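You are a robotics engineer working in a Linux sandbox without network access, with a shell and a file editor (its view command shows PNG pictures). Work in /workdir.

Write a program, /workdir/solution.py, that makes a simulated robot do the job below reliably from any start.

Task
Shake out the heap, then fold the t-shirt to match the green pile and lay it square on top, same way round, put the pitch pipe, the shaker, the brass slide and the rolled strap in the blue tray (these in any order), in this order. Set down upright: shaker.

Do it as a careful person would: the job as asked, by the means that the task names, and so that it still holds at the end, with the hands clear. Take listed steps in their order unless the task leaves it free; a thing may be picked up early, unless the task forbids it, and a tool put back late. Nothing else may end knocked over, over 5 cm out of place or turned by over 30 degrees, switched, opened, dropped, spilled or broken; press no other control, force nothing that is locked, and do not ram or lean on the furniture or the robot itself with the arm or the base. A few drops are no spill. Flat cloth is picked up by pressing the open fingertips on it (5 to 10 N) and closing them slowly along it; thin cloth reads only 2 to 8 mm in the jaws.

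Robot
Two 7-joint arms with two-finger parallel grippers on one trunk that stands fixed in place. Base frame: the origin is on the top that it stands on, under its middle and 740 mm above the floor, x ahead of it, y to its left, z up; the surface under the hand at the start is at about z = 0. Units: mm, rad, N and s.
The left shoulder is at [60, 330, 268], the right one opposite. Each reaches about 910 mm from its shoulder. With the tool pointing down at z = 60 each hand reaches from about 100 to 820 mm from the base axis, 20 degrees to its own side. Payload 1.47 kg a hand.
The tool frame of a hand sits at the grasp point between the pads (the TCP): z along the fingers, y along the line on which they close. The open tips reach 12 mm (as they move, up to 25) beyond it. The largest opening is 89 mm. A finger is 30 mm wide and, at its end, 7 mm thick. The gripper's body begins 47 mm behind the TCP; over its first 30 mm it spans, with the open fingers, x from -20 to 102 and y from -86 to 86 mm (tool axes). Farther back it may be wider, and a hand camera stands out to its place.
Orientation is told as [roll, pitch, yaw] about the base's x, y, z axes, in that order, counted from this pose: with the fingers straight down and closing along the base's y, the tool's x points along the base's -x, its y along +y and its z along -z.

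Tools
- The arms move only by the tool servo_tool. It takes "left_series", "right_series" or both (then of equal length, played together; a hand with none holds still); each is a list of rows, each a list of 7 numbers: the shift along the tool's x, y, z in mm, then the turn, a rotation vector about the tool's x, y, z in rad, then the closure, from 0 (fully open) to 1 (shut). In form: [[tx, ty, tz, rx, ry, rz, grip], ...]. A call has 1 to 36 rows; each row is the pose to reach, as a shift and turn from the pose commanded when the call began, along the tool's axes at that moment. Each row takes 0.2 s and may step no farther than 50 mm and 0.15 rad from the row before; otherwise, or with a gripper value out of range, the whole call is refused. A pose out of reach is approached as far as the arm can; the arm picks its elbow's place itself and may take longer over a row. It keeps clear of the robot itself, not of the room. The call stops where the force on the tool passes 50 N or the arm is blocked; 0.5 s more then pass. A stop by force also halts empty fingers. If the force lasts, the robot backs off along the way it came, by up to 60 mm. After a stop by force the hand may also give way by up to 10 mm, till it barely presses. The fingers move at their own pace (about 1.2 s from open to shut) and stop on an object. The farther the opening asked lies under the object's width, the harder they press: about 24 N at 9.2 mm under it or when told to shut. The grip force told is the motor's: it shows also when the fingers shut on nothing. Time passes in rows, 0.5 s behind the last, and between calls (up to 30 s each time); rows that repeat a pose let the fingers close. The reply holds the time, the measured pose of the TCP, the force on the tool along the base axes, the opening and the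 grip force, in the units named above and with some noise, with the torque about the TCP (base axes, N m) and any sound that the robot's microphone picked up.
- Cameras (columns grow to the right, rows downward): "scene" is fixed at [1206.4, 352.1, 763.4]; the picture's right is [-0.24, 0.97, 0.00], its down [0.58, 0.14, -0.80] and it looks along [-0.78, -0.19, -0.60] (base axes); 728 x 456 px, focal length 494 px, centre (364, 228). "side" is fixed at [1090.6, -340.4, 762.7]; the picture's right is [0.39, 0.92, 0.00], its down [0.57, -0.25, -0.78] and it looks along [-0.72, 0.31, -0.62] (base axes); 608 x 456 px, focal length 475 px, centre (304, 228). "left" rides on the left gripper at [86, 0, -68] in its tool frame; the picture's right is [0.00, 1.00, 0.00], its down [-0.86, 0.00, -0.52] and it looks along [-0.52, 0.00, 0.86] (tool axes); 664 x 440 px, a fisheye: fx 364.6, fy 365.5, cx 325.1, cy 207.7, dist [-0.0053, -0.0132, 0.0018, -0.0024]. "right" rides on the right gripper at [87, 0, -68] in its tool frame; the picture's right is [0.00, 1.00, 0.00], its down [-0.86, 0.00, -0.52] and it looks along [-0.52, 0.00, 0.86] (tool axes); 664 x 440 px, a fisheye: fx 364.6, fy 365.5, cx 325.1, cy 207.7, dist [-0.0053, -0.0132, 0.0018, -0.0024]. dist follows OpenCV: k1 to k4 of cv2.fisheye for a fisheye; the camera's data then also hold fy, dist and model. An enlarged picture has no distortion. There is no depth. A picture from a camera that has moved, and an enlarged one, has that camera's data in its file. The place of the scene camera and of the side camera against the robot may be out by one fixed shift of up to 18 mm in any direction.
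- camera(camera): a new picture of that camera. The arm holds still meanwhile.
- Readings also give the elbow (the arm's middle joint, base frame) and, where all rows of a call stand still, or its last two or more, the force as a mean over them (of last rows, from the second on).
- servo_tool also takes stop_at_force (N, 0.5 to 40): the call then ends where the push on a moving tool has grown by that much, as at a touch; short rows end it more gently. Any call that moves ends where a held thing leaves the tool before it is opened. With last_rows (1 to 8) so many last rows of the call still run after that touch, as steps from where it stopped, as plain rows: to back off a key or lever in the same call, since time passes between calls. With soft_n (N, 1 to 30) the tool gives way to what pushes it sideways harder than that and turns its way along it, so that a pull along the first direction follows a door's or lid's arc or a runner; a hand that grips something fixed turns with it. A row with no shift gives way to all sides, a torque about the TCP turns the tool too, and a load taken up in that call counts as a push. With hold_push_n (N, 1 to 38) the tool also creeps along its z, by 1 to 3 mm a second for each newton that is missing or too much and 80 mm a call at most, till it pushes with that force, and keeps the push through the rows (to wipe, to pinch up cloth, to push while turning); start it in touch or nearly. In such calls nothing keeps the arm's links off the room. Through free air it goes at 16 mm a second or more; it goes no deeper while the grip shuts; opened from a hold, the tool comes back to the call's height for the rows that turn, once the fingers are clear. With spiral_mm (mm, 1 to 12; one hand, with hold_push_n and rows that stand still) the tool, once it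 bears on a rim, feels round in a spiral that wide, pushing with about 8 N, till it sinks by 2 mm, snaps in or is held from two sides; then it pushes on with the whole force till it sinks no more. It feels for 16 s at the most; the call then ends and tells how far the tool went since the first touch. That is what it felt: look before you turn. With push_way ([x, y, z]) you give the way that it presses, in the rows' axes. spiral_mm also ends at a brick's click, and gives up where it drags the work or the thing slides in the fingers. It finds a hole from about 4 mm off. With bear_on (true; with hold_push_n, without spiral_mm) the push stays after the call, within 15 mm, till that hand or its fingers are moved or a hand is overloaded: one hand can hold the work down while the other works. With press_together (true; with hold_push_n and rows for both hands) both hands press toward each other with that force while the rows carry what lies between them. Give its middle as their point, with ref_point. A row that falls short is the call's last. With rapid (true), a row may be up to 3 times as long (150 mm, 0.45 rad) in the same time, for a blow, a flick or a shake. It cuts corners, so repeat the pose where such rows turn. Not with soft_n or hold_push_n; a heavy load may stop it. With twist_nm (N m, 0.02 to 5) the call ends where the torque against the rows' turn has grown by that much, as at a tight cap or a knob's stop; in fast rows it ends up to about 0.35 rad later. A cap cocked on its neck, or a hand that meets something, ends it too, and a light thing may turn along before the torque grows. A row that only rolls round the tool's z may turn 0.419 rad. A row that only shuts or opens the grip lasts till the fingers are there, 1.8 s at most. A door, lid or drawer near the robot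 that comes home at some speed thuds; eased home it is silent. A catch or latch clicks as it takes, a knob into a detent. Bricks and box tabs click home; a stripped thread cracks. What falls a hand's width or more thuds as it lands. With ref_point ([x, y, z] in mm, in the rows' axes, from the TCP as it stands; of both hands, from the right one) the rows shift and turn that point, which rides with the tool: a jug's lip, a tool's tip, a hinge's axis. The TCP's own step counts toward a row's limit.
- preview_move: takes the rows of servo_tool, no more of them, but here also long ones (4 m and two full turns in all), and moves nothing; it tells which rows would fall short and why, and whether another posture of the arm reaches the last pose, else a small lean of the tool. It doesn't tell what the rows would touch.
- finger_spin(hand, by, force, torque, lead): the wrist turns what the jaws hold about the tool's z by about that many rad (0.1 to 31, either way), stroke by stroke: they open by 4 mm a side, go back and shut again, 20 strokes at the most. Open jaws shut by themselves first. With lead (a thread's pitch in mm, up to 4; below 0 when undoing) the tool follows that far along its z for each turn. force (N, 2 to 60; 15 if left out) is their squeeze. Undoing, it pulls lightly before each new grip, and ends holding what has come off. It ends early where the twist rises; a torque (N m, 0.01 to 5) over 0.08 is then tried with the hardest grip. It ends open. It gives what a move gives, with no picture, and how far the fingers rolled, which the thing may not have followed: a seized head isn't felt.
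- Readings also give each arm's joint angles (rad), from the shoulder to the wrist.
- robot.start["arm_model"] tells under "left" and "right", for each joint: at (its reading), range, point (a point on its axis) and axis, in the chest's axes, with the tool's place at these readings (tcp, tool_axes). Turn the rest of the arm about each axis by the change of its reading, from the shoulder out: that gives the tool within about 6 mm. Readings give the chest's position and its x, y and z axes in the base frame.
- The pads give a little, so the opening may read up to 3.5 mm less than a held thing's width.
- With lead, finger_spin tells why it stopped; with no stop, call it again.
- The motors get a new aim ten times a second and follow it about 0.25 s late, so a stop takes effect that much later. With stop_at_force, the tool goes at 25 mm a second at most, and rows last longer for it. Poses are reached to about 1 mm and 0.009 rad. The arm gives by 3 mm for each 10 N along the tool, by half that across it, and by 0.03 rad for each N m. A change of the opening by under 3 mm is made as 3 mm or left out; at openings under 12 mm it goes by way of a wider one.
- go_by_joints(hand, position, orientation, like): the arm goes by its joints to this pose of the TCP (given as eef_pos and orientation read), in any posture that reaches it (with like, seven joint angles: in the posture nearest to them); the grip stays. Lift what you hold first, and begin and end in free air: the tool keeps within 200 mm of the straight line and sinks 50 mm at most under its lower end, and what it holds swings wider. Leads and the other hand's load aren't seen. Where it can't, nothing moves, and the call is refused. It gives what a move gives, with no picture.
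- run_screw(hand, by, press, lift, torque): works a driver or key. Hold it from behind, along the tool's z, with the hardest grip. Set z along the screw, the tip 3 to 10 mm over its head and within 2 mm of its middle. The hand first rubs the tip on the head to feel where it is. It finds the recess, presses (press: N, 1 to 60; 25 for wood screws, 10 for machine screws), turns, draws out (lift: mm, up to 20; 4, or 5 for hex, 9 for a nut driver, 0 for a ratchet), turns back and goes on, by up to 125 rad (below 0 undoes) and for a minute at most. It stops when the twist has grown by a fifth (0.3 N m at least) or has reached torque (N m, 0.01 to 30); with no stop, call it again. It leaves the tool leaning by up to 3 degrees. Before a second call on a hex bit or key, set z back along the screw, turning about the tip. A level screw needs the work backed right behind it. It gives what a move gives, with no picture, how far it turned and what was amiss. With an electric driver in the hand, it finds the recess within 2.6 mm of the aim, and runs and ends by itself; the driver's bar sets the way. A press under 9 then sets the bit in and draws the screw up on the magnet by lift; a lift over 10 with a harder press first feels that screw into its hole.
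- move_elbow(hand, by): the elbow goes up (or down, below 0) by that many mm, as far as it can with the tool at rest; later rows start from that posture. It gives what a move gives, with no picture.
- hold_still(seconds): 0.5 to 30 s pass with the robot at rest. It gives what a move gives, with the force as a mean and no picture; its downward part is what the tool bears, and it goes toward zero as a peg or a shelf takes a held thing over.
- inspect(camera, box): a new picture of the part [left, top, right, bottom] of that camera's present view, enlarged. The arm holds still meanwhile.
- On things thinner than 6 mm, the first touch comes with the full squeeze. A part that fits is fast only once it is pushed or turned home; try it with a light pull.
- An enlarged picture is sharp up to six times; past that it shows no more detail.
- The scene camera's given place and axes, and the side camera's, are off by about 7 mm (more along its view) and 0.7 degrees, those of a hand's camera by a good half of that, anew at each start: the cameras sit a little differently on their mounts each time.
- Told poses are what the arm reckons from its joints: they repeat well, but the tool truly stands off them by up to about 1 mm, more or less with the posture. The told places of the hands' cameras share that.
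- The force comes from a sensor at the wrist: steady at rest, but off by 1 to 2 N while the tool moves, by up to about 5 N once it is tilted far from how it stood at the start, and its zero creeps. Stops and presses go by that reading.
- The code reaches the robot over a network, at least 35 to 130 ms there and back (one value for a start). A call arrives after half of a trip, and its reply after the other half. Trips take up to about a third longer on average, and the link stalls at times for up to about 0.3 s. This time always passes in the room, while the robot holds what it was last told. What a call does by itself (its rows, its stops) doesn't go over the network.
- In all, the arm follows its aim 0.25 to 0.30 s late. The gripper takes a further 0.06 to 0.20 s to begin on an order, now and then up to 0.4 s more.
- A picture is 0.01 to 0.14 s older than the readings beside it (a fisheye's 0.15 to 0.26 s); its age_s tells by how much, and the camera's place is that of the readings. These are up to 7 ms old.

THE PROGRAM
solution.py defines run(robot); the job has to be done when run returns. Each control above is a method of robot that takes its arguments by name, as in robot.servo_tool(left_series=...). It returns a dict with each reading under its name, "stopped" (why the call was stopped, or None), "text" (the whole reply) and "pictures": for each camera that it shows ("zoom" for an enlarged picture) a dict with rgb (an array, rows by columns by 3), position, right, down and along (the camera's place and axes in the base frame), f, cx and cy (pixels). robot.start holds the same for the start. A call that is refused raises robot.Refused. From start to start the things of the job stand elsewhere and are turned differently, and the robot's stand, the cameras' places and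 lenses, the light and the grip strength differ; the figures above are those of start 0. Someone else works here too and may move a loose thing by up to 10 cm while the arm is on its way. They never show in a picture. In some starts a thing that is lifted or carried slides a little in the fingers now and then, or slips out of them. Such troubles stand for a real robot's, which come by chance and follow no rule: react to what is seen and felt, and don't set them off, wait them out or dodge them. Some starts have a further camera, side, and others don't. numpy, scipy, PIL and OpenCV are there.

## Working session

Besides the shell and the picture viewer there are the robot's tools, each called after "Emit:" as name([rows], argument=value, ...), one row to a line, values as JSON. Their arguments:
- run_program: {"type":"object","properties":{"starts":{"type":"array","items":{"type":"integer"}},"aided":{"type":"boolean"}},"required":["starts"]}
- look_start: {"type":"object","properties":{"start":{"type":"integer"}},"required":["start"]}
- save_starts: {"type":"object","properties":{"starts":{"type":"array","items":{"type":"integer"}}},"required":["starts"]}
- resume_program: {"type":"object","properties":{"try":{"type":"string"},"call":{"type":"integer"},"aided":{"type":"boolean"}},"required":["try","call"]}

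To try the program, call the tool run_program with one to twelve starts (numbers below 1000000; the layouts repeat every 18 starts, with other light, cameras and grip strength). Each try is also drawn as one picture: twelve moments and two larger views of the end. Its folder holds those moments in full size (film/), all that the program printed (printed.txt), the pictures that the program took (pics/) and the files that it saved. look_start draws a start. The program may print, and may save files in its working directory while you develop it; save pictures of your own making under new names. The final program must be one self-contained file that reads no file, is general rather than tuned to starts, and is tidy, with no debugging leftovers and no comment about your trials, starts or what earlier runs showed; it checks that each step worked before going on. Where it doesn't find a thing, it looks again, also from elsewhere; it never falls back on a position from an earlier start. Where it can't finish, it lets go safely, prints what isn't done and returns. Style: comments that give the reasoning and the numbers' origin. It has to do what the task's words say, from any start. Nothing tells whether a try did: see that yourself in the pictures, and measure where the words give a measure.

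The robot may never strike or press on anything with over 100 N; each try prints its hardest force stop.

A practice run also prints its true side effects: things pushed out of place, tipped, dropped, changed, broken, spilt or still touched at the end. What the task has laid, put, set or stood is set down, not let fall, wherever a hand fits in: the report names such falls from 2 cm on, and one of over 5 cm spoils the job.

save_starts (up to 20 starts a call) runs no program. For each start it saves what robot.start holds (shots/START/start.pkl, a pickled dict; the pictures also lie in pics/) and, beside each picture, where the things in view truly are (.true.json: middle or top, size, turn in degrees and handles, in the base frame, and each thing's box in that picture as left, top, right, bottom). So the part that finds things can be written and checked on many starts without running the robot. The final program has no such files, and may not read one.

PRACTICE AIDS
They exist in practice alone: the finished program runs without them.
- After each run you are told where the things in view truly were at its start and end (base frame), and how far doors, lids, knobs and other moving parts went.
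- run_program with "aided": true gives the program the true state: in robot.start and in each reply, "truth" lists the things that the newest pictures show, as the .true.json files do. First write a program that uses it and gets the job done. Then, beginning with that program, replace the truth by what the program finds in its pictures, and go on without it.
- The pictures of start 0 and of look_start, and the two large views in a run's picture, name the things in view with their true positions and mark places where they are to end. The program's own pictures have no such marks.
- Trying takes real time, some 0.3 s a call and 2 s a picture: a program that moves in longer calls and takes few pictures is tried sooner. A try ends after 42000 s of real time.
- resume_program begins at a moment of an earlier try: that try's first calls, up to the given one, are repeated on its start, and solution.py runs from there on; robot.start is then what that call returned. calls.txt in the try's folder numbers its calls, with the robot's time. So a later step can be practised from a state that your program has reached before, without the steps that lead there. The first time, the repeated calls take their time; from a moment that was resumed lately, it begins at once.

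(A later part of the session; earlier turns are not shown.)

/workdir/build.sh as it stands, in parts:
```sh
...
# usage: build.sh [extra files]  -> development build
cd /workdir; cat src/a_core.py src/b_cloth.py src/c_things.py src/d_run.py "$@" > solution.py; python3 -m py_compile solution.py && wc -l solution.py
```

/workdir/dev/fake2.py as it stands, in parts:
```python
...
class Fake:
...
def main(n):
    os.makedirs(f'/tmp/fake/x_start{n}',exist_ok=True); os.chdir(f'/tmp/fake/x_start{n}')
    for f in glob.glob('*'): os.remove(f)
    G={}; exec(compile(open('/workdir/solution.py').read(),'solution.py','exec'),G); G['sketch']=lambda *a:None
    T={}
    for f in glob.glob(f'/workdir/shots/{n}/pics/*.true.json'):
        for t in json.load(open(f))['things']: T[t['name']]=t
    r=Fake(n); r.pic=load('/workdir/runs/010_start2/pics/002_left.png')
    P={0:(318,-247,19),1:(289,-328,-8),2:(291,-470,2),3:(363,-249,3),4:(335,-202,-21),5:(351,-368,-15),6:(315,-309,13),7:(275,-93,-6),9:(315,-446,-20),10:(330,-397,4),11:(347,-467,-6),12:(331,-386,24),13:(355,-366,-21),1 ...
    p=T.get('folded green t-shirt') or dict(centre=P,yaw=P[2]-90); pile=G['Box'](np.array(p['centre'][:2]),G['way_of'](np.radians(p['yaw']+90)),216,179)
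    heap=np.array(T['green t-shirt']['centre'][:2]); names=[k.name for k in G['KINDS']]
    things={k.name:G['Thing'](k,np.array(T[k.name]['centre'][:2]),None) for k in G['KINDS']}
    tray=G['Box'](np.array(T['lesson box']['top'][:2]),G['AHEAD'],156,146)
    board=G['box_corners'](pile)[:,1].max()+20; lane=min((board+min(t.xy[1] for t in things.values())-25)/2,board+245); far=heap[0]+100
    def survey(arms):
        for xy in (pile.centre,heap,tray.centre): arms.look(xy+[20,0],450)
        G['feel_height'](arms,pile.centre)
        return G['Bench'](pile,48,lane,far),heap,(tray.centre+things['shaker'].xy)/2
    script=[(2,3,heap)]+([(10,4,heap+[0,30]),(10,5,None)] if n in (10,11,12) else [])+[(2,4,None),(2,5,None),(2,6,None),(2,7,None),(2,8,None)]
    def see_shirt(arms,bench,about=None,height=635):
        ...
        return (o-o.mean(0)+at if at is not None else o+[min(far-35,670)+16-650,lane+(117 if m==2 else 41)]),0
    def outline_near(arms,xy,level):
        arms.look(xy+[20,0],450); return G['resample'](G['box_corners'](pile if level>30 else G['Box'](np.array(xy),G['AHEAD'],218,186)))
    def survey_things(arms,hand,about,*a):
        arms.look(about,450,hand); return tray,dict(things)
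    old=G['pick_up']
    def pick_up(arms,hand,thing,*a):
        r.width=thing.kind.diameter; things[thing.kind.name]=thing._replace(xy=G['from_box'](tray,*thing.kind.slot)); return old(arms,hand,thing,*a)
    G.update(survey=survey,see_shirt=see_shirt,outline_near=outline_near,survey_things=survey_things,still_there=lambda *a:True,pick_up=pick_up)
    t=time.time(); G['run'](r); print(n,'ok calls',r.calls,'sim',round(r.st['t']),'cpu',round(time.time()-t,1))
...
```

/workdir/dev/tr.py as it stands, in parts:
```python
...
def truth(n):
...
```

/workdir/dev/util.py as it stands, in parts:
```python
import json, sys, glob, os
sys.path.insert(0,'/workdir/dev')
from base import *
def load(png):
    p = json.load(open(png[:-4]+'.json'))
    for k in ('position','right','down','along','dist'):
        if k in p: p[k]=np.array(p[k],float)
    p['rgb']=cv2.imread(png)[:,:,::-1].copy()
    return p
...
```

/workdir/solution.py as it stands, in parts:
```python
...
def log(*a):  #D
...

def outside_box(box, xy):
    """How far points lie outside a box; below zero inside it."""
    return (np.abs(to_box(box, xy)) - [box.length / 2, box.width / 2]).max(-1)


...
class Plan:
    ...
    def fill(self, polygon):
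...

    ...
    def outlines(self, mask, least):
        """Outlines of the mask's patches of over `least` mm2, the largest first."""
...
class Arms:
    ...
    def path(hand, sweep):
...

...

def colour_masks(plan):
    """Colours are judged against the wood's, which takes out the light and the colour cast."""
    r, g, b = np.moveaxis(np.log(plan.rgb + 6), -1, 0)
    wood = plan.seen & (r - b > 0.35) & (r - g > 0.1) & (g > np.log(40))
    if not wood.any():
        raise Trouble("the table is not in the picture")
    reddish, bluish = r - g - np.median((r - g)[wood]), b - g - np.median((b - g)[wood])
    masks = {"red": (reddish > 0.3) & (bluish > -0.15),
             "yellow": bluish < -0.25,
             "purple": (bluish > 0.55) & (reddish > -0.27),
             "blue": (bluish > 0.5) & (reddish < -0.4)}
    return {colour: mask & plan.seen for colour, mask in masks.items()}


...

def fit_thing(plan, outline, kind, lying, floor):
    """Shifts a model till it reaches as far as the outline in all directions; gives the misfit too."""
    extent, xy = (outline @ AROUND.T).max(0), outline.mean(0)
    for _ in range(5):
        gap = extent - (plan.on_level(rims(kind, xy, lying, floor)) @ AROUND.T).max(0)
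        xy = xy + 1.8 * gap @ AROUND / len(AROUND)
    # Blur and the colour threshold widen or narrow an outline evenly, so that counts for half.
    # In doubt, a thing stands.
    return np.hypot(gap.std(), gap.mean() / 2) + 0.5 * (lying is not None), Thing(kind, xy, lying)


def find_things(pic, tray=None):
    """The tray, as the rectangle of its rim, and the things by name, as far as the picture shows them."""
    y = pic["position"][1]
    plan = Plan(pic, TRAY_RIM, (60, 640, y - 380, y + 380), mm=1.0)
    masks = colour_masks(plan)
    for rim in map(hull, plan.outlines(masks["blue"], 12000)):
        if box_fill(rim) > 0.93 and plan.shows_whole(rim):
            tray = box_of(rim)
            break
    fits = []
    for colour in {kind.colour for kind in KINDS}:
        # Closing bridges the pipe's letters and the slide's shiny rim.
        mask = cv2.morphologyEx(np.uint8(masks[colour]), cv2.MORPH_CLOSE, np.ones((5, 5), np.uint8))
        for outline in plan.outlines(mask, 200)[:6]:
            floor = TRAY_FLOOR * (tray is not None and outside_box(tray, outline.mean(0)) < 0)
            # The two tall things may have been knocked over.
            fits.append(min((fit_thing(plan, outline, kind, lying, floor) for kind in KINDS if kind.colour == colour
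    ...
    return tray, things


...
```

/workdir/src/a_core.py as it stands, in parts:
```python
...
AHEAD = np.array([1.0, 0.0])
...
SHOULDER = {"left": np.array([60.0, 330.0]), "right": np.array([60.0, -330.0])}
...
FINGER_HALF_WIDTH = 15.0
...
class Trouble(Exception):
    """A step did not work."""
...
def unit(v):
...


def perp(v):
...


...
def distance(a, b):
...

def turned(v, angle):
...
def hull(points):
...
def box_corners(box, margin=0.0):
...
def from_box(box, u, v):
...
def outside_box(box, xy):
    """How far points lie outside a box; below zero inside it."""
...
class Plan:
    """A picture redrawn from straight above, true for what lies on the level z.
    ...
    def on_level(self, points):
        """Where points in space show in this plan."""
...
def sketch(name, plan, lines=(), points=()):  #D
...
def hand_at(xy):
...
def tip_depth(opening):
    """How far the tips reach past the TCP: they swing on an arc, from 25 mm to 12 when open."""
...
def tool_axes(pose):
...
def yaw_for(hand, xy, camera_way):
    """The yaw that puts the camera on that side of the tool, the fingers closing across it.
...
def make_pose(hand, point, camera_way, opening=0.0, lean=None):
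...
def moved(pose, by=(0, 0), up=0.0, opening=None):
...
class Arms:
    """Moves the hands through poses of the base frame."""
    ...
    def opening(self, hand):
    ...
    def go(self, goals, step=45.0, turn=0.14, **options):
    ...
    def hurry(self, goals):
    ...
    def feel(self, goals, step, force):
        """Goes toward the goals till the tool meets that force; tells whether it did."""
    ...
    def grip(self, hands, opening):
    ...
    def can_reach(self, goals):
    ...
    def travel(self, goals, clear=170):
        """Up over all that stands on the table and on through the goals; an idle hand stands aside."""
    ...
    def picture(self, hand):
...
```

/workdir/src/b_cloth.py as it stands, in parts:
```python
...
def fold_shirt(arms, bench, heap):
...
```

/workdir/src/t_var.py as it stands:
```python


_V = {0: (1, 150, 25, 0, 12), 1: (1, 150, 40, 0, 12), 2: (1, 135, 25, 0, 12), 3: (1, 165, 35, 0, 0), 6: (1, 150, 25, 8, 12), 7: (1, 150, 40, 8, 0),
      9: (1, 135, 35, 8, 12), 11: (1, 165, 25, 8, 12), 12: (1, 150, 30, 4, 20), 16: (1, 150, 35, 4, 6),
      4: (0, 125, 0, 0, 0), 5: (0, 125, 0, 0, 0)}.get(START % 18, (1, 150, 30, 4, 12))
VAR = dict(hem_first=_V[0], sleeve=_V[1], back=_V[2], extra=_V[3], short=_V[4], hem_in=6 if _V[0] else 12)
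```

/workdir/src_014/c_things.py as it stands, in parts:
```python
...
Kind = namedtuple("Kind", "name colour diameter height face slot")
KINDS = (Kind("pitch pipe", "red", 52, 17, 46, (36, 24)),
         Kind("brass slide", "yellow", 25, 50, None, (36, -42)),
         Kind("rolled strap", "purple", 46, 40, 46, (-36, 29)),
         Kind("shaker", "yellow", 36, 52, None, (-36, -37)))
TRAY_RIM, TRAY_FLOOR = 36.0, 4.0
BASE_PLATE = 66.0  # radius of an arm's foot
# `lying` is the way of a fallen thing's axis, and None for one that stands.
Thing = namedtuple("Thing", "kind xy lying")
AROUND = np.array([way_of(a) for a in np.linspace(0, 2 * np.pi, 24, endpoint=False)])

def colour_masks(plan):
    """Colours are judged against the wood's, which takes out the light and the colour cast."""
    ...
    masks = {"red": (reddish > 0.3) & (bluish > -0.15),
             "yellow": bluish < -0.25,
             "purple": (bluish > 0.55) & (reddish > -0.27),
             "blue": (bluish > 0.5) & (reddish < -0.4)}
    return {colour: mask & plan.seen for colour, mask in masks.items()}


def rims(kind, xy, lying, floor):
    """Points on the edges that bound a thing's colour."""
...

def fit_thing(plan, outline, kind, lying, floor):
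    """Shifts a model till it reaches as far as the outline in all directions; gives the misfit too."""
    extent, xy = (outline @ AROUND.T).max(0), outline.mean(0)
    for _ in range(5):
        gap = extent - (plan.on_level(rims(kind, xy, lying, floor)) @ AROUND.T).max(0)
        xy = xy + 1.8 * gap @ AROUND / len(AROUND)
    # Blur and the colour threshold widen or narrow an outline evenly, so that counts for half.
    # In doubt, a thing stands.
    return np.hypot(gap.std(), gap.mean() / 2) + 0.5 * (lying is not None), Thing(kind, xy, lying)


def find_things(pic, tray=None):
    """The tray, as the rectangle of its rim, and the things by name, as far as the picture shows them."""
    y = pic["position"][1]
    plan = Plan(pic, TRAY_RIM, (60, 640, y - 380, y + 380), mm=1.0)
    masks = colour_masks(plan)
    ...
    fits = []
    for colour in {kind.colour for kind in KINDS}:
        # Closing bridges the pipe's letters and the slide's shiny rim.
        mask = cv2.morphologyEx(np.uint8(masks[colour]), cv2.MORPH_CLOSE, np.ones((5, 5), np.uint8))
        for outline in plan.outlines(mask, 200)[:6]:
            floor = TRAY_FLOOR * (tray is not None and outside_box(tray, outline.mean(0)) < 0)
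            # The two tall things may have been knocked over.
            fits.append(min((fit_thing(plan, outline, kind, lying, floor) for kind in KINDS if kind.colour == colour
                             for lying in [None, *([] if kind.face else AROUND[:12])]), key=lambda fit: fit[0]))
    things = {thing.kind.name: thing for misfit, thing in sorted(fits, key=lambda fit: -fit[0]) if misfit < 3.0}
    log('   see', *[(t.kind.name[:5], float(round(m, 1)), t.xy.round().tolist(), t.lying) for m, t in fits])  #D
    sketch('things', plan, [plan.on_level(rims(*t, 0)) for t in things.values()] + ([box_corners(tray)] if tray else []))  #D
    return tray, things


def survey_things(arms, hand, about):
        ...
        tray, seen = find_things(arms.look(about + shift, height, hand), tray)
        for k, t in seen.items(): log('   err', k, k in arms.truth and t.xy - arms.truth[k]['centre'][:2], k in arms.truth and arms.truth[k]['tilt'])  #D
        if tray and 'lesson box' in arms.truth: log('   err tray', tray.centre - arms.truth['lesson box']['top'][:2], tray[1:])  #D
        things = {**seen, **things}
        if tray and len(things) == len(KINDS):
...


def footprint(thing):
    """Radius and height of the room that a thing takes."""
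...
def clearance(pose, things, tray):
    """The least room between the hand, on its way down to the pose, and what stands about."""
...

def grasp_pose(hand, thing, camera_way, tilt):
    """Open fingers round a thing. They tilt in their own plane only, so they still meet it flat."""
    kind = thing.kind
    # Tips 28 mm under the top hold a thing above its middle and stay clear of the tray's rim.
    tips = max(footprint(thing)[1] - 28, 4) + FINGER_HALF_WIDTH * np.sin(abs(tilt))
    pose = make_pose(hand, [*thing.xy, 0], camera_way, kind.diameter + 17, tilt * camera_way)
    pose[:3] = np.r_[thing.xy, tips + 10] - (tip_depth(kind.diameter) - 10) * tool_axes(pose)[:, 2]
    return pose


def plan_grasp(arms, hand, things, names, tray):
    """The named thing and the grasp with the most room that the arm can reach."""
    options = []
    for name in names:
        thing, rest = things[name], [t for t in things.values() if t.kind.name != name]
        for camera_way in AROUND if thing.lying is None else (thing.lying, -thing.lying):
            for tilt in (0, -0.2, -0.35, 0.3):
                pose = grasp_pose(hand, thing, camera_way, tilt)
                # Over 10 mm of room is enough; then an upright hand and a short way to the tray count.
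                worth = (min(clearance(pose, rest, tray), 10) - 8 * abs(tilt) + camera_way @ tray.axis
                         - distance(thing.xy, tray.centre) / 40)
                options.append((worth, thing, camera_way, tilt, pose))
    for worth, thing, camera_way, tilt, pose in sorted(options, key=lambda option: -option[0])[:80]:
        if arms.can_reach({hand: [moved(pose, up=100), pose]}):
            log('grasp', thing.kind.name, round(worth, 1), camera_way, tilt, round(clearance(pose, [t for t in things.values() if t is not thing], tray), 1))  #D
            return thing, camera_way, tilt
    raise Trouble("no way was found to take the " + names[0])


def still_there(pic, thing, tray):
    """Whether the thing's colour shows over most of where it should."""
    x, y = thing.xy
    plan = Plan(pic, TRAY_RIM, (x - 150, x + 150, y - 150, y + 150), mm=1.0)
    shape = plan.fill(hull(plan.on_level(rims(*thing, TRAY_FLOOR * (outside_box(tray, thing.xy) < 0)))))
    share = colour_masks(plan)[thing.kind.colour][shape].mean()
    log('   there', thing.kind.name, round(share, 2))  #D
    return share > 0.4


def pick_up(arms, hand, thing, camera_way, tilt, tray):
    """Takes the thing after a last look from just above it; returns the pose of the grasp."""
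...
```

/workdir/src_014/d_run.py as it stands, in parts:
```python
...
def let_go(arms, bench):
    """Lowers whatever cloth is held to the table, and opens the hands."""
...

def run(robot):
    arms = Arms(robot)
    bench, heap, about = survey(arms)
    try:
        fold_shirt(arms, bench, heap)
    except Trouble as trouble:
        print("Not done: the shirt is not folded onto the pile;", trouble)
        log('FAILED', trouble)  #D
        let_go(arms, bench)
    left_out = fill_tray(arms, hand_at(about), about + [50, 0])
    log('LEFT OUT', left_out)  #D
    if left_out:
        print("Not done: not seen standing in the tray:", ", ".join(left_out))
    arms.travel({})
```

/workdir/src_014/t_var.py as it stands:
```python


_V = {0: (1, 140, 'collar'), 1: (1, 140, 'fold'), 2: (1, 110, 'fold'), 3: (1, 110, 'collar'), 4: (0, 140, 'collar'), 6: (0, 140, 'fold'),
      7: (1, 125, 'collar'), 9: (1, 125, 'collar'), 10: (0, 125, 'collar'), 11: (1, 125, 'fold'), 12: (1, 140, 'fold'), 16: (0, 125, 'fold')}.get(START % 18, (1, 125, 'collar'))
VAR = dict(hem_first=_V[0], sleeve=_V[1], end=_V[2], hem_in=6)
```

View /workdir/viz/sh.jpg

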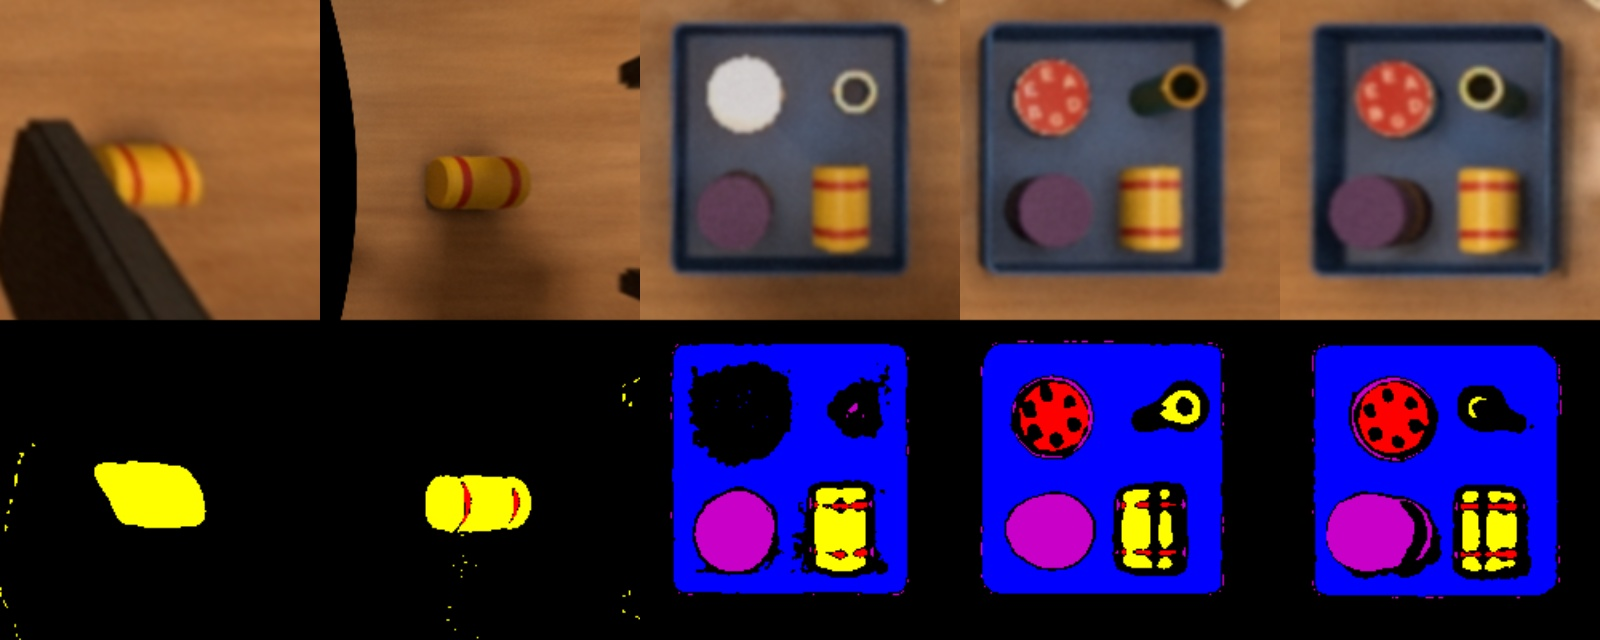

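```bash
cd /workdir && cat > /tmp/v.py <<'EOF'
import sys; sys.path.insert(0,'/workdir/dev')
from util import *
G={}; import os; os.chdir('/tmp'); exec(open('/workdir/solution.py').read(),G); G['log']=lambda *a:None; G['sketch']=lambda *a:None
import signal; signal.setitimer(signal.ITIMER_VIRTUAL,0)
rows=[]
for d in sorted(glob.glob('/workdir/runs/014_start*')):
    fs=sorted(glob.glob(d+'/pics/*_left.png'))
    for f in fs[-14:]:
        pic=load(f)
        if pic['position'][2]<380 or pic['position'][1]<60: continue
        y=pic['position'][1]
        plan=G['Plan'](pic,36,(60,720,y-380,y+380),mm=1.0)
        try: masks=G['colour_masks'](plan)
        except Exception: continue
        r,g,b=np.moveaxis(np.log(plan.rgb+6),-1,0)
        wood=plan.seen&(r-b>0.35)&(r-g>0.1)&(g>np.log(40)); red=r-g-np.median((r-g)[wood])
        tray,_=G['find_things'](pic)
        if tray is None: continue
        mask=cv2.morphologyEx(np.uint8(masks['yellow']),cv2.MORPH_CLOSE,np.ones((11,11),np.uint8))
        for o in plan.outlines(mask,200)[:6]:
            floor=4*(G['outside_box'](tray,o.mean(0))<0)
            fits=sorted((G['fit_thing'](plan,o,k,l,floor) for k in G['KINDS'] if k.colour=='yellow' for l in [None,*G['AROUND'][:12]]),key=lambda f:f[0])
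            if fits[0][0]>6: continue
            ins=plan.fill(G['hull'](o))
            best={(t.kind.name[:5],t.lying is None):round(m,1) for m,t in fits[::-1]}
            rows.append((fits[0][1].kind.name[:5],fits[0][1].lying is None,int(floor),round(fits[0][0],1),int((red[ins]>0.2).sum()),int((red[ins]>0.3).sum()),f[18:].replace('/pics',''),best))
import collections
by=collections.defaultdict(list)
for r in rows: by[r[:3]].append(r)
for k,v in by.items():
    print(k,len(v),'misfit',np.percentile([r[3] for r in v],[0,50,90,100]),'red.2',np.percentile([r[4] for r in v],[0,10,50,90,100]),'red.3',np.percentile([r[5] for r in v],[0,10,50,90,100]))
    if len(v)<9:
        for r in v: print('     ',r[3:])
    else:
        for r in v:
            if r[3]>2.6: print('     ',r[3:])
EOF
timeout 550 python3 /tmp/v.py
```

```text
('shake', True, 0) 61 misfit [0.4 0.7 1.1 1.9] red.2 [  0.  52. 226. 297. 384.] red.3 [  0.   0.  68. 120. 159.]
('brass', True, 0) 22 misfit [0.4 0.9 5.2 5.9] red.2 [  0.    0.   28.  239.5 342. ] red.3 [ 0.   0.   0.  16.8 84. ]
      (3.2, 226, 84, 'start126/217_left.png', {('shake', False): 5.4, ('brass', False): 5.1, ('shake', True): 4.0, ('brass', True): 3.2})
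      (3.1, 48, 0, 'start128/233_left.png', {('shake', False): 7.0, ('brass', False): 4.6, ('shake', True): 5.6, ('brass', True): 3.1})
      (4.8, 5, 0, 'start129/212_left.png', {('shake', False): 7.6, ('brass', False): 5.7, ('shake', True): 6.7, ('brass', True): 4.8})
      (5.2, 0, 0, 'start132/195_left.png', {('shake', False): 6.9, ('brass', False): 5.7, ('shake', True): 6.5, ('brass', True): 5.2})
      (5.1, 0, 0, 'start132/224_left.png', {('shake', False): 7.3, ('brass', False): 5.7, ('shake', True): 6.7, ('brass', True): 5.1})
      (5.7, 0, 0, 'start132/239_left.png', {('shake', False): 10.4, ('brass', False): 8.7, ('shake', True): 8.3, ('brass', True): 5.7})
      (4.3, 0, 0, 'start135/227_left.png', {('shake', False): 8.6, ('brass', False): 6.2, ('shake', True): 7.1, ('brass', True): 4.3})
      (5.9, 62, 0, 'start136/018_left.png', {('shake', False): 8.5, ('brass', False): 6.9, ('shake', True): 7.9, ('brass', True): 5.9})
      (5.2, 0, 0, 'start138/166_left.png', {('shake', False): 7.1, ('brass', False): 5.7, ('shake', True): 6.8, ('brass', True): 5.2})
('shake', False, 0) 9 misfit [1.8 3.1 5.  5. ] red.2 [  0.    0.    7.  545.8 565. ] red.3 [  0.    0.    0.  383.8 407. ]
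      (4.2, 4, 0, 'start126/215_left.png', {('brass', False): 5.2, ('shake', False): 4.2, ('brass', True): 8.7, ('shake', True): 8.5})
      (3.1, 7, 0, 'start129/196_left.png', {('brass', False): 5.2, ('shake', False): 3.1, ('brass', True): 8.2, ('shake', True): 6.6})
      (5.0, 0, 0, 'start135/225_left.png', {('brass', False): 6.8, ('shake', False): 5.0, ('brass', True): 8.7, ('shake', True): 8.0})
      (3.9, 0, 0, 'start135/227_left.png', {('brass', False): 5.5, ('shake', False): 3.9, ('brass', True): 9.4, ('shake', True): 8.6})
      (5.0, 0, 0, 'start135/280_left.png', {('brass', False): 5.3, ('shake', False): 5.0, ('brass', True): 5.9, ('shake', True): 5.9})
('brass', True, 4) 43 misfit [1.1  1.3  1.48 2.4 ] red.2 [ 0.   0.   0.   8.2 26. ] red.3 [0. 0. 0. 0. 6.]
('shake', True, 4) 25 misfit [0.7  0.8  1.06 1.4 ] red.2 [0. 0. 0. 0. 0.] red.3 [0. 0. 0. 0. 0.]
('brass', False, 0) 16 misfit [3.3  5.05 5.8  6.  ] red.2 [ 0.   0.   1.5 21.5 65. ] red.3 [0. 0. 0. 0. 0.]
      (6.0, 65, 0, 'start128/018_left.png', {('shake', False): 8.1, ('brass', False): 6.0, ('shake', True): 8.5, ('brass', True): 6.6})
      (4.3, 14, 0, 'start129/165_left.png', {('brass', False): 4.3, ('shake', False): 5.6, ('shake', True): 8.8, ('brass', True): 8.7})
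      (5.8, 7, 0, 'start129/165_left.png', {('shake', False): 8.3, ('brass', False): 5.8, ('shake', True): 10.0, ('brass', True): 8.2})
      (4.5, 21, 0, 'start129/181_left.png', {('shake', False): 6.1, ('brass', False): 4.5, ('shake', True): 8.7, ('brass', True): 8.3})
      (5.7, 7, 0, 'start129/212_left.png', {('brass', False): 5.7, ('shake', False): 6.1, ('brass', True): 10.9, ('shake', True): 10.5})
      (5.6, 2, 0, 'start130/205_left.png', {('shake', False): 8.2, ('brass', False): 5.6, ('shake', True): 9.1, ('brass', True): 6.8})
      (5.3, 0, 0, 'start132/239_left.png', {('shake', False): 7.9, ('brass', False): 5.3, ('shake', True): 9.4, ('brass', True): 7.9})
      (5.8, 22, 0, 'start133/208_left.png', {('shake', False): 8.0, ('brass', False): 5.8, ('shake', True): 7.8, ('brass', True): 6.5})
      (3.4, 0, 0, 'start135/179_left.png', {('shake', False): 4.4, ('brass', False): 3.4, ('shake', True): 8.2, ('brass', True): 7.8})
      (5.5, 0, 0, 'start136/174_left.png', {('shake', False): 7.0, ('brass', False): 5.5, ('shake', True): 6.9, ('brass', True): 5.6})
      (4.2, 2, 0, 'start136/207_left.png', {('shake', False): 5.7, ('brass', False): 4.2, ('shake', True): 6.8, ('brass', True): 6.0})
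      (4.8, 0, 0, 'start137/199_left.png', {('shake', False): 7.8, ('brass', False): 4.8, ('shake', True): 11.8, ('brass', True): 10.3})
      (3.3, 0, 0, 'start137/239_left.png', {('shake', False): 4.4, ('shake', True): 8.9, ('brass', False): 3.3, ('brass', True): 7.9})
      (4.2, 1, 0, 'start138/227_left.png', {('brass', False): 4.2, ('shake', False): 4.8, ('brass', True): 7.9, ('shake', True): 7.7})
      (5.5, 0, 0, 'start142/193_left.png', {('shake', False): 8.0, ('brass', False): 5.5, ('shake', True): 10.0, ('brass', True): 8.5})
      (4.4, 0, 0, 'start142/208_left.png', {('shake', False): 5.3, ('brass', False): 4.4, ('shake', True): 7.5, ('brass', True): 7.4})
('brass', False, 4) 3 misfit [1.4  1.8  1.88 1.9 ] red.2 [262.  271.2 308.  325.6 330. ] red.3 [175.  184.8 224.  252.  259. ]
      (1.8, 330, 259, 'start133/251_left.png', {('brass', False): 1.8, ('shake', False): 2.2, ('brass', True): 6.6, ('shake', True): 4.5})
      (1.4, 262, 175, 'start133/253_left.png', {('brass', False): 1.4, ('shake', False): 3.2, ('brass', True): 6.2, ('shake', True): 4.1})
      (1.9, 308, 224, 'start133/255_left.png', {('brass', False): 1.9, ('shake', False): 2.5, ('brass', True): 6.4, ('shake', True): 4.1})
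```

```bash
cd /workdir && cat >> /tmp/v.py <<'EOF'
print('----')
for r in rows:
    if r[0]=='brass' and r[4]>60: print(r)
EOF
timeout 550 python3 /tmp/v.py | sed -n '/----/,$p'
```

```text
----
('brass', True, 0, 0.8, 245, 15, 'start126/145_left.png', {('shake', False): 7.0, ('brass', False): 5.3, ('shake', True): 3.2, ('brass', True): 0.8})
('brass', True, 0, 0.6, 241, 17, 'start126/159_left.png', {('shake', False): 7.1, ('brass', False): 5.5, ('shake', True): 3.1, ('brass', True): 0.6})
('brass', True, 0, 3.2, 226, 84, 'start126/217_left.png', {('shake', False): 5.4, ('brass', False): 5.1, ('shake', True): 4.0, ('brass', True): 3.2})
('brass', False, 0, 6.0, 65, 0, 'start128/018_left.png', {('shake', False): 8.1, ('brass', False): 6.0, ('shake', True): 8.5, ('brass', True): 6.6})
('brass', True, 0, 0.9, 91, 0, 'start128/153_left.png', {('shake', False): 7.8, ('brass', False): 6.2, ('shake', True): 3.5, ('brass', True): 0.9})
('brass', True, 0, 0.9, 114, 12, 'start129/149_left.png', {('shake', False): 7.5, ('brass', False): 5.9, ('shake', True): 3.5, ('brass', True): 0.9})
('brass', False, 4, 1.8, 330, 259, 'start133/251_left.png', {('brass', False): 1.8, ('shake', False): 2.2, ('brass', True): 6.6, ('shake', True): 4.5})
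('brass', False, 4, 1.4, 262, 175, 'start133/253_left.png', {('brass', False): 1.4, ('shake', False): 3.2, ('brass', True): 6.2, ('shake', True): 4.1})
('brass', False, 4, 1.9, 308, 224, 'start133/255_left.png', {('brass', False): 1.9, ('shake', False): 2.5, ('brass', True): 6.4, ('shake', True): 4.1})
('brass', True, 0, 5.9, 62, 0, 'start136/018_left.png', {('shake', False): 8.5, ('brass', False): 6.9, ('shake', True): 7.9, ('brass', True): 5.9})
('brass', True, 0, 0.7, 147, 0, 'start136/158_left.png', {('shake', False): 7.4, ('brass', False): 5.7, ('shake', True): 3.3, ('brass', True): 0.7})
('brass', True, 0, 0.6, 342, 40, 'start138/166_left.png', {('shake', False): 6.7, ('brass', False): 4.9, ('shake', True): 3.4, ('brass', True): 0.6})
('brass', True, 0, 0.9, 61, 0, 'start142/162_left.png', {('shake', False): 7.7, ('brass', False): 6.2, ('shake', True): 3.3, ('brass', True): 0.9})
```

```bash
cd /workdir && python3 - <<'EOF'
s=open('src/c_things.py').read()
def rep(a,b,n=1):
    global s
    assert s.count(a)==n,(a,s.count(a))
    s=s.replace(a,b)
rep('''KINDS = (Kind("pitch pipe", "red", 52, 17, 46, (36, 24)),
         Kind("brass slide", "yellow", 25, 50, None, (36, -42)),
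         Kind("rolled strap", "purple", 46, 40, 46, (-36, 29)),
         Kind("shaker", "yellow", 36, 52, None, (-36, -37)))
''','''PIPE = Kind("pitch pipe", "red", 52, 17, 46, (36, 24))
SLIDE = Kind("brass slide", "yellow", 25, 50, None, (36, -42))
STRAP = Kind("rolled strap", "purple", 46, 40, 46, (-36, 29))
SHAKER = Kind("shaker", "yellow", 36, 52, None, (-36, -37))
KINDS = (PIPE, SLIDE, STRAP, SHAKER)
''')
rep('''# `lying` is the way of a fallen thing's axis, and None for one that stands.
Thing = namedtuple("Thing", "kind xy lying")
''','''# `lying` is the way of a fallen thing's axis, and None for one that stands; `floor` is the level it rests on.
Thing = namedtuple("Thing", "kind xy lying floor")
''')
rep('''             "yellow": bluish < -0.25,
''','''             "yellow": bluish < -0.25,
             "band": reddish > 0.3,
''')
rep('''def fit_thing(plan, outline, kind, lying, floor):
    """Shifts a model till it reaches as far as the outline in all directions; gives the misfit too."""
    extent, xy = (outline @ AROUND.T).max(0), outline.mean(0)
    for _ in range(5):
        gap = extent - (plan.on_level(rims(kind, xy, lying, floor)) @ AROUND.T).max(0)
        xy = xy + 1.8 * gap @ AROUND / len(AROUND)
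    # Blur and the colour threshold widen or narrow an outline evenly, so that counts for half.
    # In doubt, a thing stands.
    return np.hypot(gap.std(), gap.mean() / 2) + 0.5 * (lying is not None), Thing(kind, xy, lying)
''','''def fit_thing(plan, outline, kind, lying, floor):
    """Shifts a model till it reaches as far as the outline in all directions; gives the misfit too."""
    extent, xy = (outline @ AROUND.T).max(0), outline.mean(0)
    for _ in range(5):
        gap = extent - (plan.on_level(rims(kind, xy, lying, floor)) @ AROUND.T).max(0)
        xy = xy + 1.8 * gap @ AROUND / len(AROUND)
    # Blur and the colour threshold widen or narrow an outline evenly, so that counts for half.
    # In doubt, the slide stands.
    return np.hypot(gap.std(), gap.mean() / 2) + 0.7 * (kind is SLIDE and lying is not None), Thing(kind, xy, lying, floor)
''')
rep('''    plan = Plan(pic, TRAY_RIM, (60, 640, y - 380, y + 380), mm=1.0)''','''    plan = Plan(pic, TRAY_RIM, (40, 720, y - 380, y + 380), mm=1.0)''')
rep('''    for colour in {kind.colour for kind in KINDS}:
        # Closing bridges the pipe's letters and the slide's shiny rim.
        mask = cv2.morphologyEx(np.uint8(masks[colour]), cv2.MORPH_CLOSE, np.ones((5, 5), np.uint8))
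        for outline in plan.outlines(mask, 200)[:6]:
            floor = TRAY_FLOOR * (tray is not None and outside_box(tray, outline.mean(0)) < 0)
            # The two tall things may have been knocked over.
            fits.append(min((fit_thing(plan, outline, kind, lying, floor) for kind in KINDS if kind.colour == colour
                             for lying in [None, *([] if kind.face else AROUND[:12])]), key=lambda fit: fit[0]))
''','''    for colour in ("red", "yellow", "purple"):
        # Closing bridges the pipe's letters, the shaker's bands and streaks of glare.
        mask = cv2.morphologyEx(np.uint8(masks[colour]), cv2.MORPH_CLOSE, np.ones((9, 9), np.uint8))
        for outline in plan.outlines(mask, 200)[:8]:
            floor = TRAY_FLOOR * (tray is not None and outside_box(tray, outline.mean(0)) < 0)
            # The two tall things may have fallen over. The shaker then shows over 170 mm2 of its red bands.
            banded = colour == "yellow" and (masks["band"] & plan.fill(hull(outline))).sum() > 120
            kinds = [SHAKER] if banded else [kind for kind in KINDS if kind.colour == colour]
            fits.append(min((fit_thing(plan, outline, kind, lying, floor) for kind in kinds
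                             for lying in [None, *(AROUND[:12] if banded or kind is SLIDE else [])]), key=lambda fit: fit[0]))
''')
rep('''    things = {thing.kind.name: thing for misfit, thing in sorted(fits, key=lambda fit: -fit[0]) if misfit < 3.0}
    log('   see', *[(t.kind.name[:5], float(round(m, 1)), t.xy.round().tolist(), t.lying) for m, t in fits])  #D
    sketch('things', plan, [plan.on_level(rims(*t, 0)) for t in things.values()] + ([box_corners(tray)] if tray else []))  #D
''','''    things = {thing.kind: thing for misfit, thing in sorted(fits, key=lambda fit: -fit[0]) if misfit < 2.9}
    log('   see', *[(t.kind.name[:5], float(round(m, 1)), t.xy.round().tolist(), t.lying) for m, t in fits if m < 4])  #D
    sketch('things', plan, [plan.on_level(rims(*t)) for t in things.values()] + ([box_corners(tray)] if tray else []))  #D
''')
rep('and the things by name, as far','and the things by kind, as far')
rep("""        for k, t in seen.items(): log('   err', k, k in arms.truth and t.xy - arms.truth[k]['centre'][:2], k in arms.truth and arms.truth[k]['tilt'])  #D
        if tray and 'lesson box' in arms.truth: log('   err tray', tray.centre - arms.truth['lesson box']['top'][:2], tray[1:])  #D
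""","""        log('   err', *[(k.name[:5], t.xy - arms.truth[k.name]['centre'][:2], arms.truth[k.name]['tilt']) for k, t in seen.items() if k.name in arms.truth])  #D
""")
i=s.index('def grasp_pose(')
s=s[:i]+'''def grasp_pose(hand, thing, camera_way, tilt):
    """Open fingers round a thing. They tilt in their own plane only, so they still meet it flat."""
    kind = thing.kind
    # Tips 28 mm under the top hold a standing thing above its middle and stay clear of the tray's rim.
    lowest = max(kind.height - 28, 4) if thing.lying is None else 4
    pose = make_pose(hand, [*thing.xy, 0], camera_way, kind.diameter + 17, tilt * camera_way)
    pad = np.r_[thing.xy, thing.floor + lowest + FINGER_HALF_WIDTH * np.sin(abs(tilt)) + 10]
    pose[:3] = pad - (tip_depth(kind.diameter) - 10) * tool_axes(pose)[:, 2]
    return pose


def others(things, thing):
    return [t for t in things.values() if t is not thing]


def plan_grasp(arms, hand, wanted, things, tray):
    """One of the wanted things and the grasp with the most room that the arm can reach."""
    options = []
    for thing in wanted:
        for camera_way in AROUND if thing.lying is None else (thing.lying, -thing.lying):
            for tilt in (0, -0.2, -0.35, 0.3, 0.55):
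                pose = grasp_pose(hand, thing, camera_way, tilt)
                # Over 10 mm of room is enough; then an upright hand and a short way to the tray count.
                worth = (min(clearance(pose, others(things, thing), tray), 10) - 8 * abs(tilt) + camera_way @ tray.axis
                         - distance(thing.xy, tray.centre) / 40)
                options.append((worth, thing, camera_way, tilt, pose))
    for worth, thing, camera_way, tilt, pose in sorted(options, key=lambda option: -option[0])[:80]:
        if arms.can_reach({hand: [moved(pose, up=100), pose]}):
            log('grasp', thing.kind.name, round(worth, 1), camera_way, tilt, round(clearance(pose, others(things, thing), tray), 1))  #D
            return thing, camera_way, pose
    raise Trouble("no way was found to take the " + wanted[0].kind.name)


def still_there(pic, thing):
    """Whether the thing's colour shows over most of where it should."""
    x, y = thing.xy
    plan = Plan(pic, TRAY_RIM, (x - 150, x + 150, y - 150, y + 150), mm=1.0)
    share = colour_masks(plan)[thing.kind.colour][plan.fill(hull(plan.on_level(rims(*thing))))].mean()
    log('   there', thing.kind.name, round(share, 2))  #D
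    return share > 0.4


def pick_up(arms, hand, thing, grasp):
    """Takes the thing after a last look from just above it."""
    kind = thing.kind
    arms.hurry({hand: [moved(grasp, up=100)] * 2})
    if not still_there(arms.picture(hand), thing):
        raise Trouble("the " + kind.name + " has moved")
    arms.go({hand: moved(grasp, up=thing.floor + footprint(thing)[1] - grasp[2] + 35)})
    if arms.feel({hand: grasp}, step=5, force=6):
        raise Trouble("the fingers met something beside the " + kind.name)
    arms.grip([hand], 0)
    if abs(arms.opening(hand) - kind.diameter) > 7:
        raise Trouble("the " + kind.name + " was missed")


def turned_to(hand, thing, grasp, xy, floor, camera_way):
    """The pose that has the held thing at that place. A turn about the vertical alone keeps it upright."""
    turn = yaw_for(hand, xy, camera_way) - grasp[5]
    return np.r_[xy + turned(grasp[:2] - thing.xy, turn), grasp[2] + floor - thing.floor, turned(grasp[3:5], turn), grasp[5] + turn, 1]


def set_down(arms, hand, thing, down, floor, rest):
    """Carries the held thing low, so that it has not far to fall, and sets it down by touch."""
    kind = thing.kind
    route = np.linspace(thing.xy, down[:2], 30)
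    over = max([TRAY_RIM] + [footprint(t)[1] + t.floor for t in rest
                             if distance(route, t.xy).min() < footprint(t)[0] + footprint(thing)[0] + 14]) + 8
    arms.go({hand: [moved(arms.aim[hand], up=over - thing.floor)] * 2 + [moved(down, up=over - floor)] * 2}, step=35)
    if arms.opening(hand) < kind.diameter - 7:
        raise Trouble("the " + kind.name + " slipped out")
    touched = arms.feel({hand: moved(down, up=-6)}, step=3, force=3)
    log('   set', kind.name, touched, arms.aim[hand][2] - down[2])  #D
    arms.grip([hand], kind.diameter + 10)
    arms.go({hand: moved(arms.aim[hand], up=70)})


def free_slot(thing, rest, tray):
    """The thing's own place in the tray or, if another has landed there, the place with the most room."""
    def room(xy):
        return min([distance(xy, t.xy) - footprint(t)[0] for t in rest], default=np.inf)

    slot = from_box(tray, *thing.kind.slot)
    if room(slot) > thing.kind.diameter / 2 + 6:
        return slot
    grid = [from_box(tray, u, v) for u, v in product(range(-48, 49, 4), repeat=2)]
    return max(grid, key=lambda xy: min(room(xy), -outside_box(tray, xy) - 4))


def put_in_tray(arms, hand, wanted, things, tray):
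    thing, _, grasp = plan_grasp(arms, hand, wanted, things, tray)
    pick_up(arms, hand, thing, grasp)
    rest = others(things, thing)
    down = turned_to(hand, thing, grasp, free_slot(thing, rest, tray), TRAY_FLOOR, tray.axis)
    set_down(arms, hand, thing, down, TRAY_FLOOR, rest)


def stand_up(arms, hand, thing, foot, spot, things, tray):
    """Stands a fallen thing on a free spot; `foot` is a place toward which its lower end points.

    The hand takes it tilted as far as the camera's bracket allows, and swings through a right angle.
    Where there is no room for that grasp, it only lays the thing on the spot. Returns the new `foot`.
    """
    kind, rest = thing.kind, others(things, thing)
    upward = thing.lying * np.copysign(1, thing.lying @ (thing.xy - foot))
    outward = unit(spot - SHOULDER[hand])
    tilt = -0.55
    grasp = grasp_pose(hand, thing, upward, tilt)
    way = unit(outward + AHEAD)
    beside, above = (grasp[:2] - thing.xy) @ upward, grasp[2] - thing.floor - kind.diameter / 2
    down = make_pose(hand, [*(spot - above * way), kind.height / 2 + beside], way, 0, (tilt + np.pi / 2) * way)
    if clearance(grasp, rest, tray) > 4 and arms.can_reach({hand: [moved(grasp, up=100), grasp, moved(down, up=45), down]}):
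        log('STAND UP', upward, spot, round(clearance(grasp, rest, tray), 1))  #D
        pick_up(arms, hand, thing, grasp)
        set_down(arms, hand, thing, down, 0, rest)
        return spot
    _, camera_way, grasp = plan_grasp(arms, hand, [thing], things, tray)
    log('LAY OUT', upward, spot)  #D
    pick_up(arms, hand, thing, grasp)
    set_down(arms, hand, thing, turned_to(hand, thing, grasp, spot, 0, np.sign(camera_way @ upward) * perp(outward)), 0, rest)
    return spot - kind.height * perp(outward)


def in_tray(tray, thing):
    upright = thing.lying is None or thing.kind is not SHAKER
    return upright and outside_box(tray, thing.xy) < -thing.kind.diameter / 2 + 3


def fill_tray(arms, bench, about):
    """Puts the things in the tray one by one, with a new look each time; returns the kinds left out."""
    hand = hand_at(about)
    # The lane is empty by now. A hand that lies nearly level needs its work 560 mm or more from the shoulder.
    ahead = SHOULDER[hand][0] + np.sqrt(max(560 ** 2 - (SHOULDER[hand][1] - bench.lane) ** 2, 0))
    spot = np.array([min(max(ahead, 450), bench.far - 60), bench.lane])
    foot = about
    for tries_left in range(4 * len(KINDS), -1, -1):
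        tray, things = survey_things(arms, hand, about + [50, 0])
        left_out = [kind for kind in KINDS if kind not in things or not in_tray(tray, things[kind])]
        wanted = [things[kind] for kind in left_out if kind in things]
        if not wanted or not tries_left:
            return left_out
        places = [tray.centre] + [thing.xy for thing in things.values()]
        shaker = things.get(SHAKER)
        try:
            if shaker and shaker.lying is not None:
                places.append(spot)
                foot = stand_up(arms, hand, shaker, foot, spot, things, tray)
            else:
                # Should the shaker topple, its top will point away from where it stood.
                foot = shaker.xy if shaker else foot
                put_in_tray(arms, hand, wanted, things, tray)
        except Trouble as trouble:
            print("Trying again:", trouble)
            log("TROUBLE", trouble)  #D
            arms.grip([hand], 70)
        about = (np.min(places, 0) + np.max(places, 0)) / 2


'''
open('src/c_things.py','w').write(s)

s=open('src/d_run.py').read()
i=s.index('def run(robot):')
s=s[:i]+'''def run(robot):
    undone = ["the shirt is not folded onto the pile", "the small things are not in the tray"]
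    try:
        arms = Arms(robot)
        bench, heap, about = survey(arms)
        try:
            fold_shirt(arms, bench, heap)
            del undone[0]
        except (Trouble, robot.Refused) as trouble:
            undone[0] += f" ({trouble})"
            log('FAILED', trouble)  #D
            let_go(arms, bench)
        left_out = fill_tray(arms, bench, about)
        log('LEFT OUT', left_out)  #D
        undone[-1:] = [f"the {kind.name} was not seen in its place in the tray" for kind in left_out]
        arms.travel({})
    except (Trouble, robot.Refused) as trouble:
        print("Stopped:", trouble)
        log('STOPPED', trouble)  #D
    print("Not done: " + "; ".join(undone) if undone else "Done.")
'''
open('src/d_run.py','w').write(s)

s=open('dev/fake2.py').read()
s=s.replace("things={k.name:G['Thing'](k,np.array(T[k.name]['centre'][:2]),None) for k in G['KINDS']}","things={k:G['Thing'](k,np.array(T[k.name]['centre'][:2]),G['way_of'](n) if k is G['SHAKER'] and n%2 else None,0) for k in G['KINDS']}")
s=s.replace("things['shaker']","things[G['SHAKER']]")
s=s.replace("""        r.width=thing.kind.diameter; things[thing.kind.name]=thing._replace(xy=G['from_box'](tray,*thing.kind.slot)); return old(arms,hand,thing,*a)
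""","""        r.width=thing.kind.diameter; return old(arms,hand,thing,*a)
    old2=G['set_down']
    def set_down(arms,hand,thing,down,floor,rest):
        old2(arms,hand,thing,down,floor,rest); stood=np.hypot(*down[3:5])>.9
        things[thing.kind]=thing._replace(xy=down[:2],floor=floor,lying=None if thing.lying is None or stood else G['way_of'](down[5]))
""").replace("pick_up=pick_up)","pick_up=pick_up,set_down=set_down)")
open('dev/fake2.py','w').write(s)
EOF
./build.sh src/t_var.py && timeout 500 python3 dev/fake2.py 0 1 2 3 6 7 8 9 10 11 12 13 14 15 16 17 2>&1 | tail -50; grep -h -E "STAND|LAY OUT|LEFT" /tmp/fake/x_start*/log.txt
```

```text
1344 solution.py
Done.
0 ok calls 97 sim 175 cpu 1.3
Done.
1 ok calls 115 sim 219 cpu 1.3
Done.
2 ok calls 97 sim 173 cpu 1.2
Done.
3 ok calls 109 sim 208 cpu 1.3
Done.
6 ok calls 97 sim 177 cpu 1.3
Done.
7 ok calls 110 sim 215 cpu 1.3
Done.
8 ok calls 97 sim 176 cpu 1.3
Done.
9 ok calls 106 sim 200 cpu 1.3
Done.
10 ok calls 116 sim 222 cpu 1.4
Done.
11 ok calls 130 sim 243 cpu 1.3
Done.
12 ok calls 116 sim 222 cpu 1.1
Done.
13 ok calls 106 sim 198 cpu 1.0
Done.
14 ok calls 97 sim 177 cpu 1.1
Done.
15 ok calls 109 sim 208 cpu 1.1
Done.
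16 ok calls 97 sim 175 cpu 1.1
Done.
17 ok calls 109 sim 206 cpu 1.1
LEFT OUT []
LAY OUT [-0.54 -0.84] [539.46  40.66]
STAND UP [0.52 0.86] [539.46  40.66] 193.7
LEFT OUT []
LEFT OUT []
LAY OUT [ 0. -1.] [ 450.  -101.7]
STAND UP [0.74 0.67] [ 450.  -101.7] 258.0
LEFT OUT []
LEFT OUT []
STAND UP [-0.91 -0.42] [527.2   21.26] 10.4
LEFT OUT []
LEFT OUT []
STAND UP [-0.76  0.65] [591.15 152.57] 8.8
LEFT OUT []
LEFT OUT []
STAND UP [-0.28 -0.96] [583.07 129.99] 41.2
LEFT OUT []
LEFT OUT []
STAND UP [-0.99  0.14] [577.92 117.03] 24.5
LEFT OUT []
LEFT OUT []
LEFT OUT []
STAND UP [-0.75 -0.66] [608.  272.3] 30.6
LEFT OUT []
LEFT OUT []
STAND UP [-0.91  0.41] [471.88 -49.42] 8.4
LEFT OUT []
```

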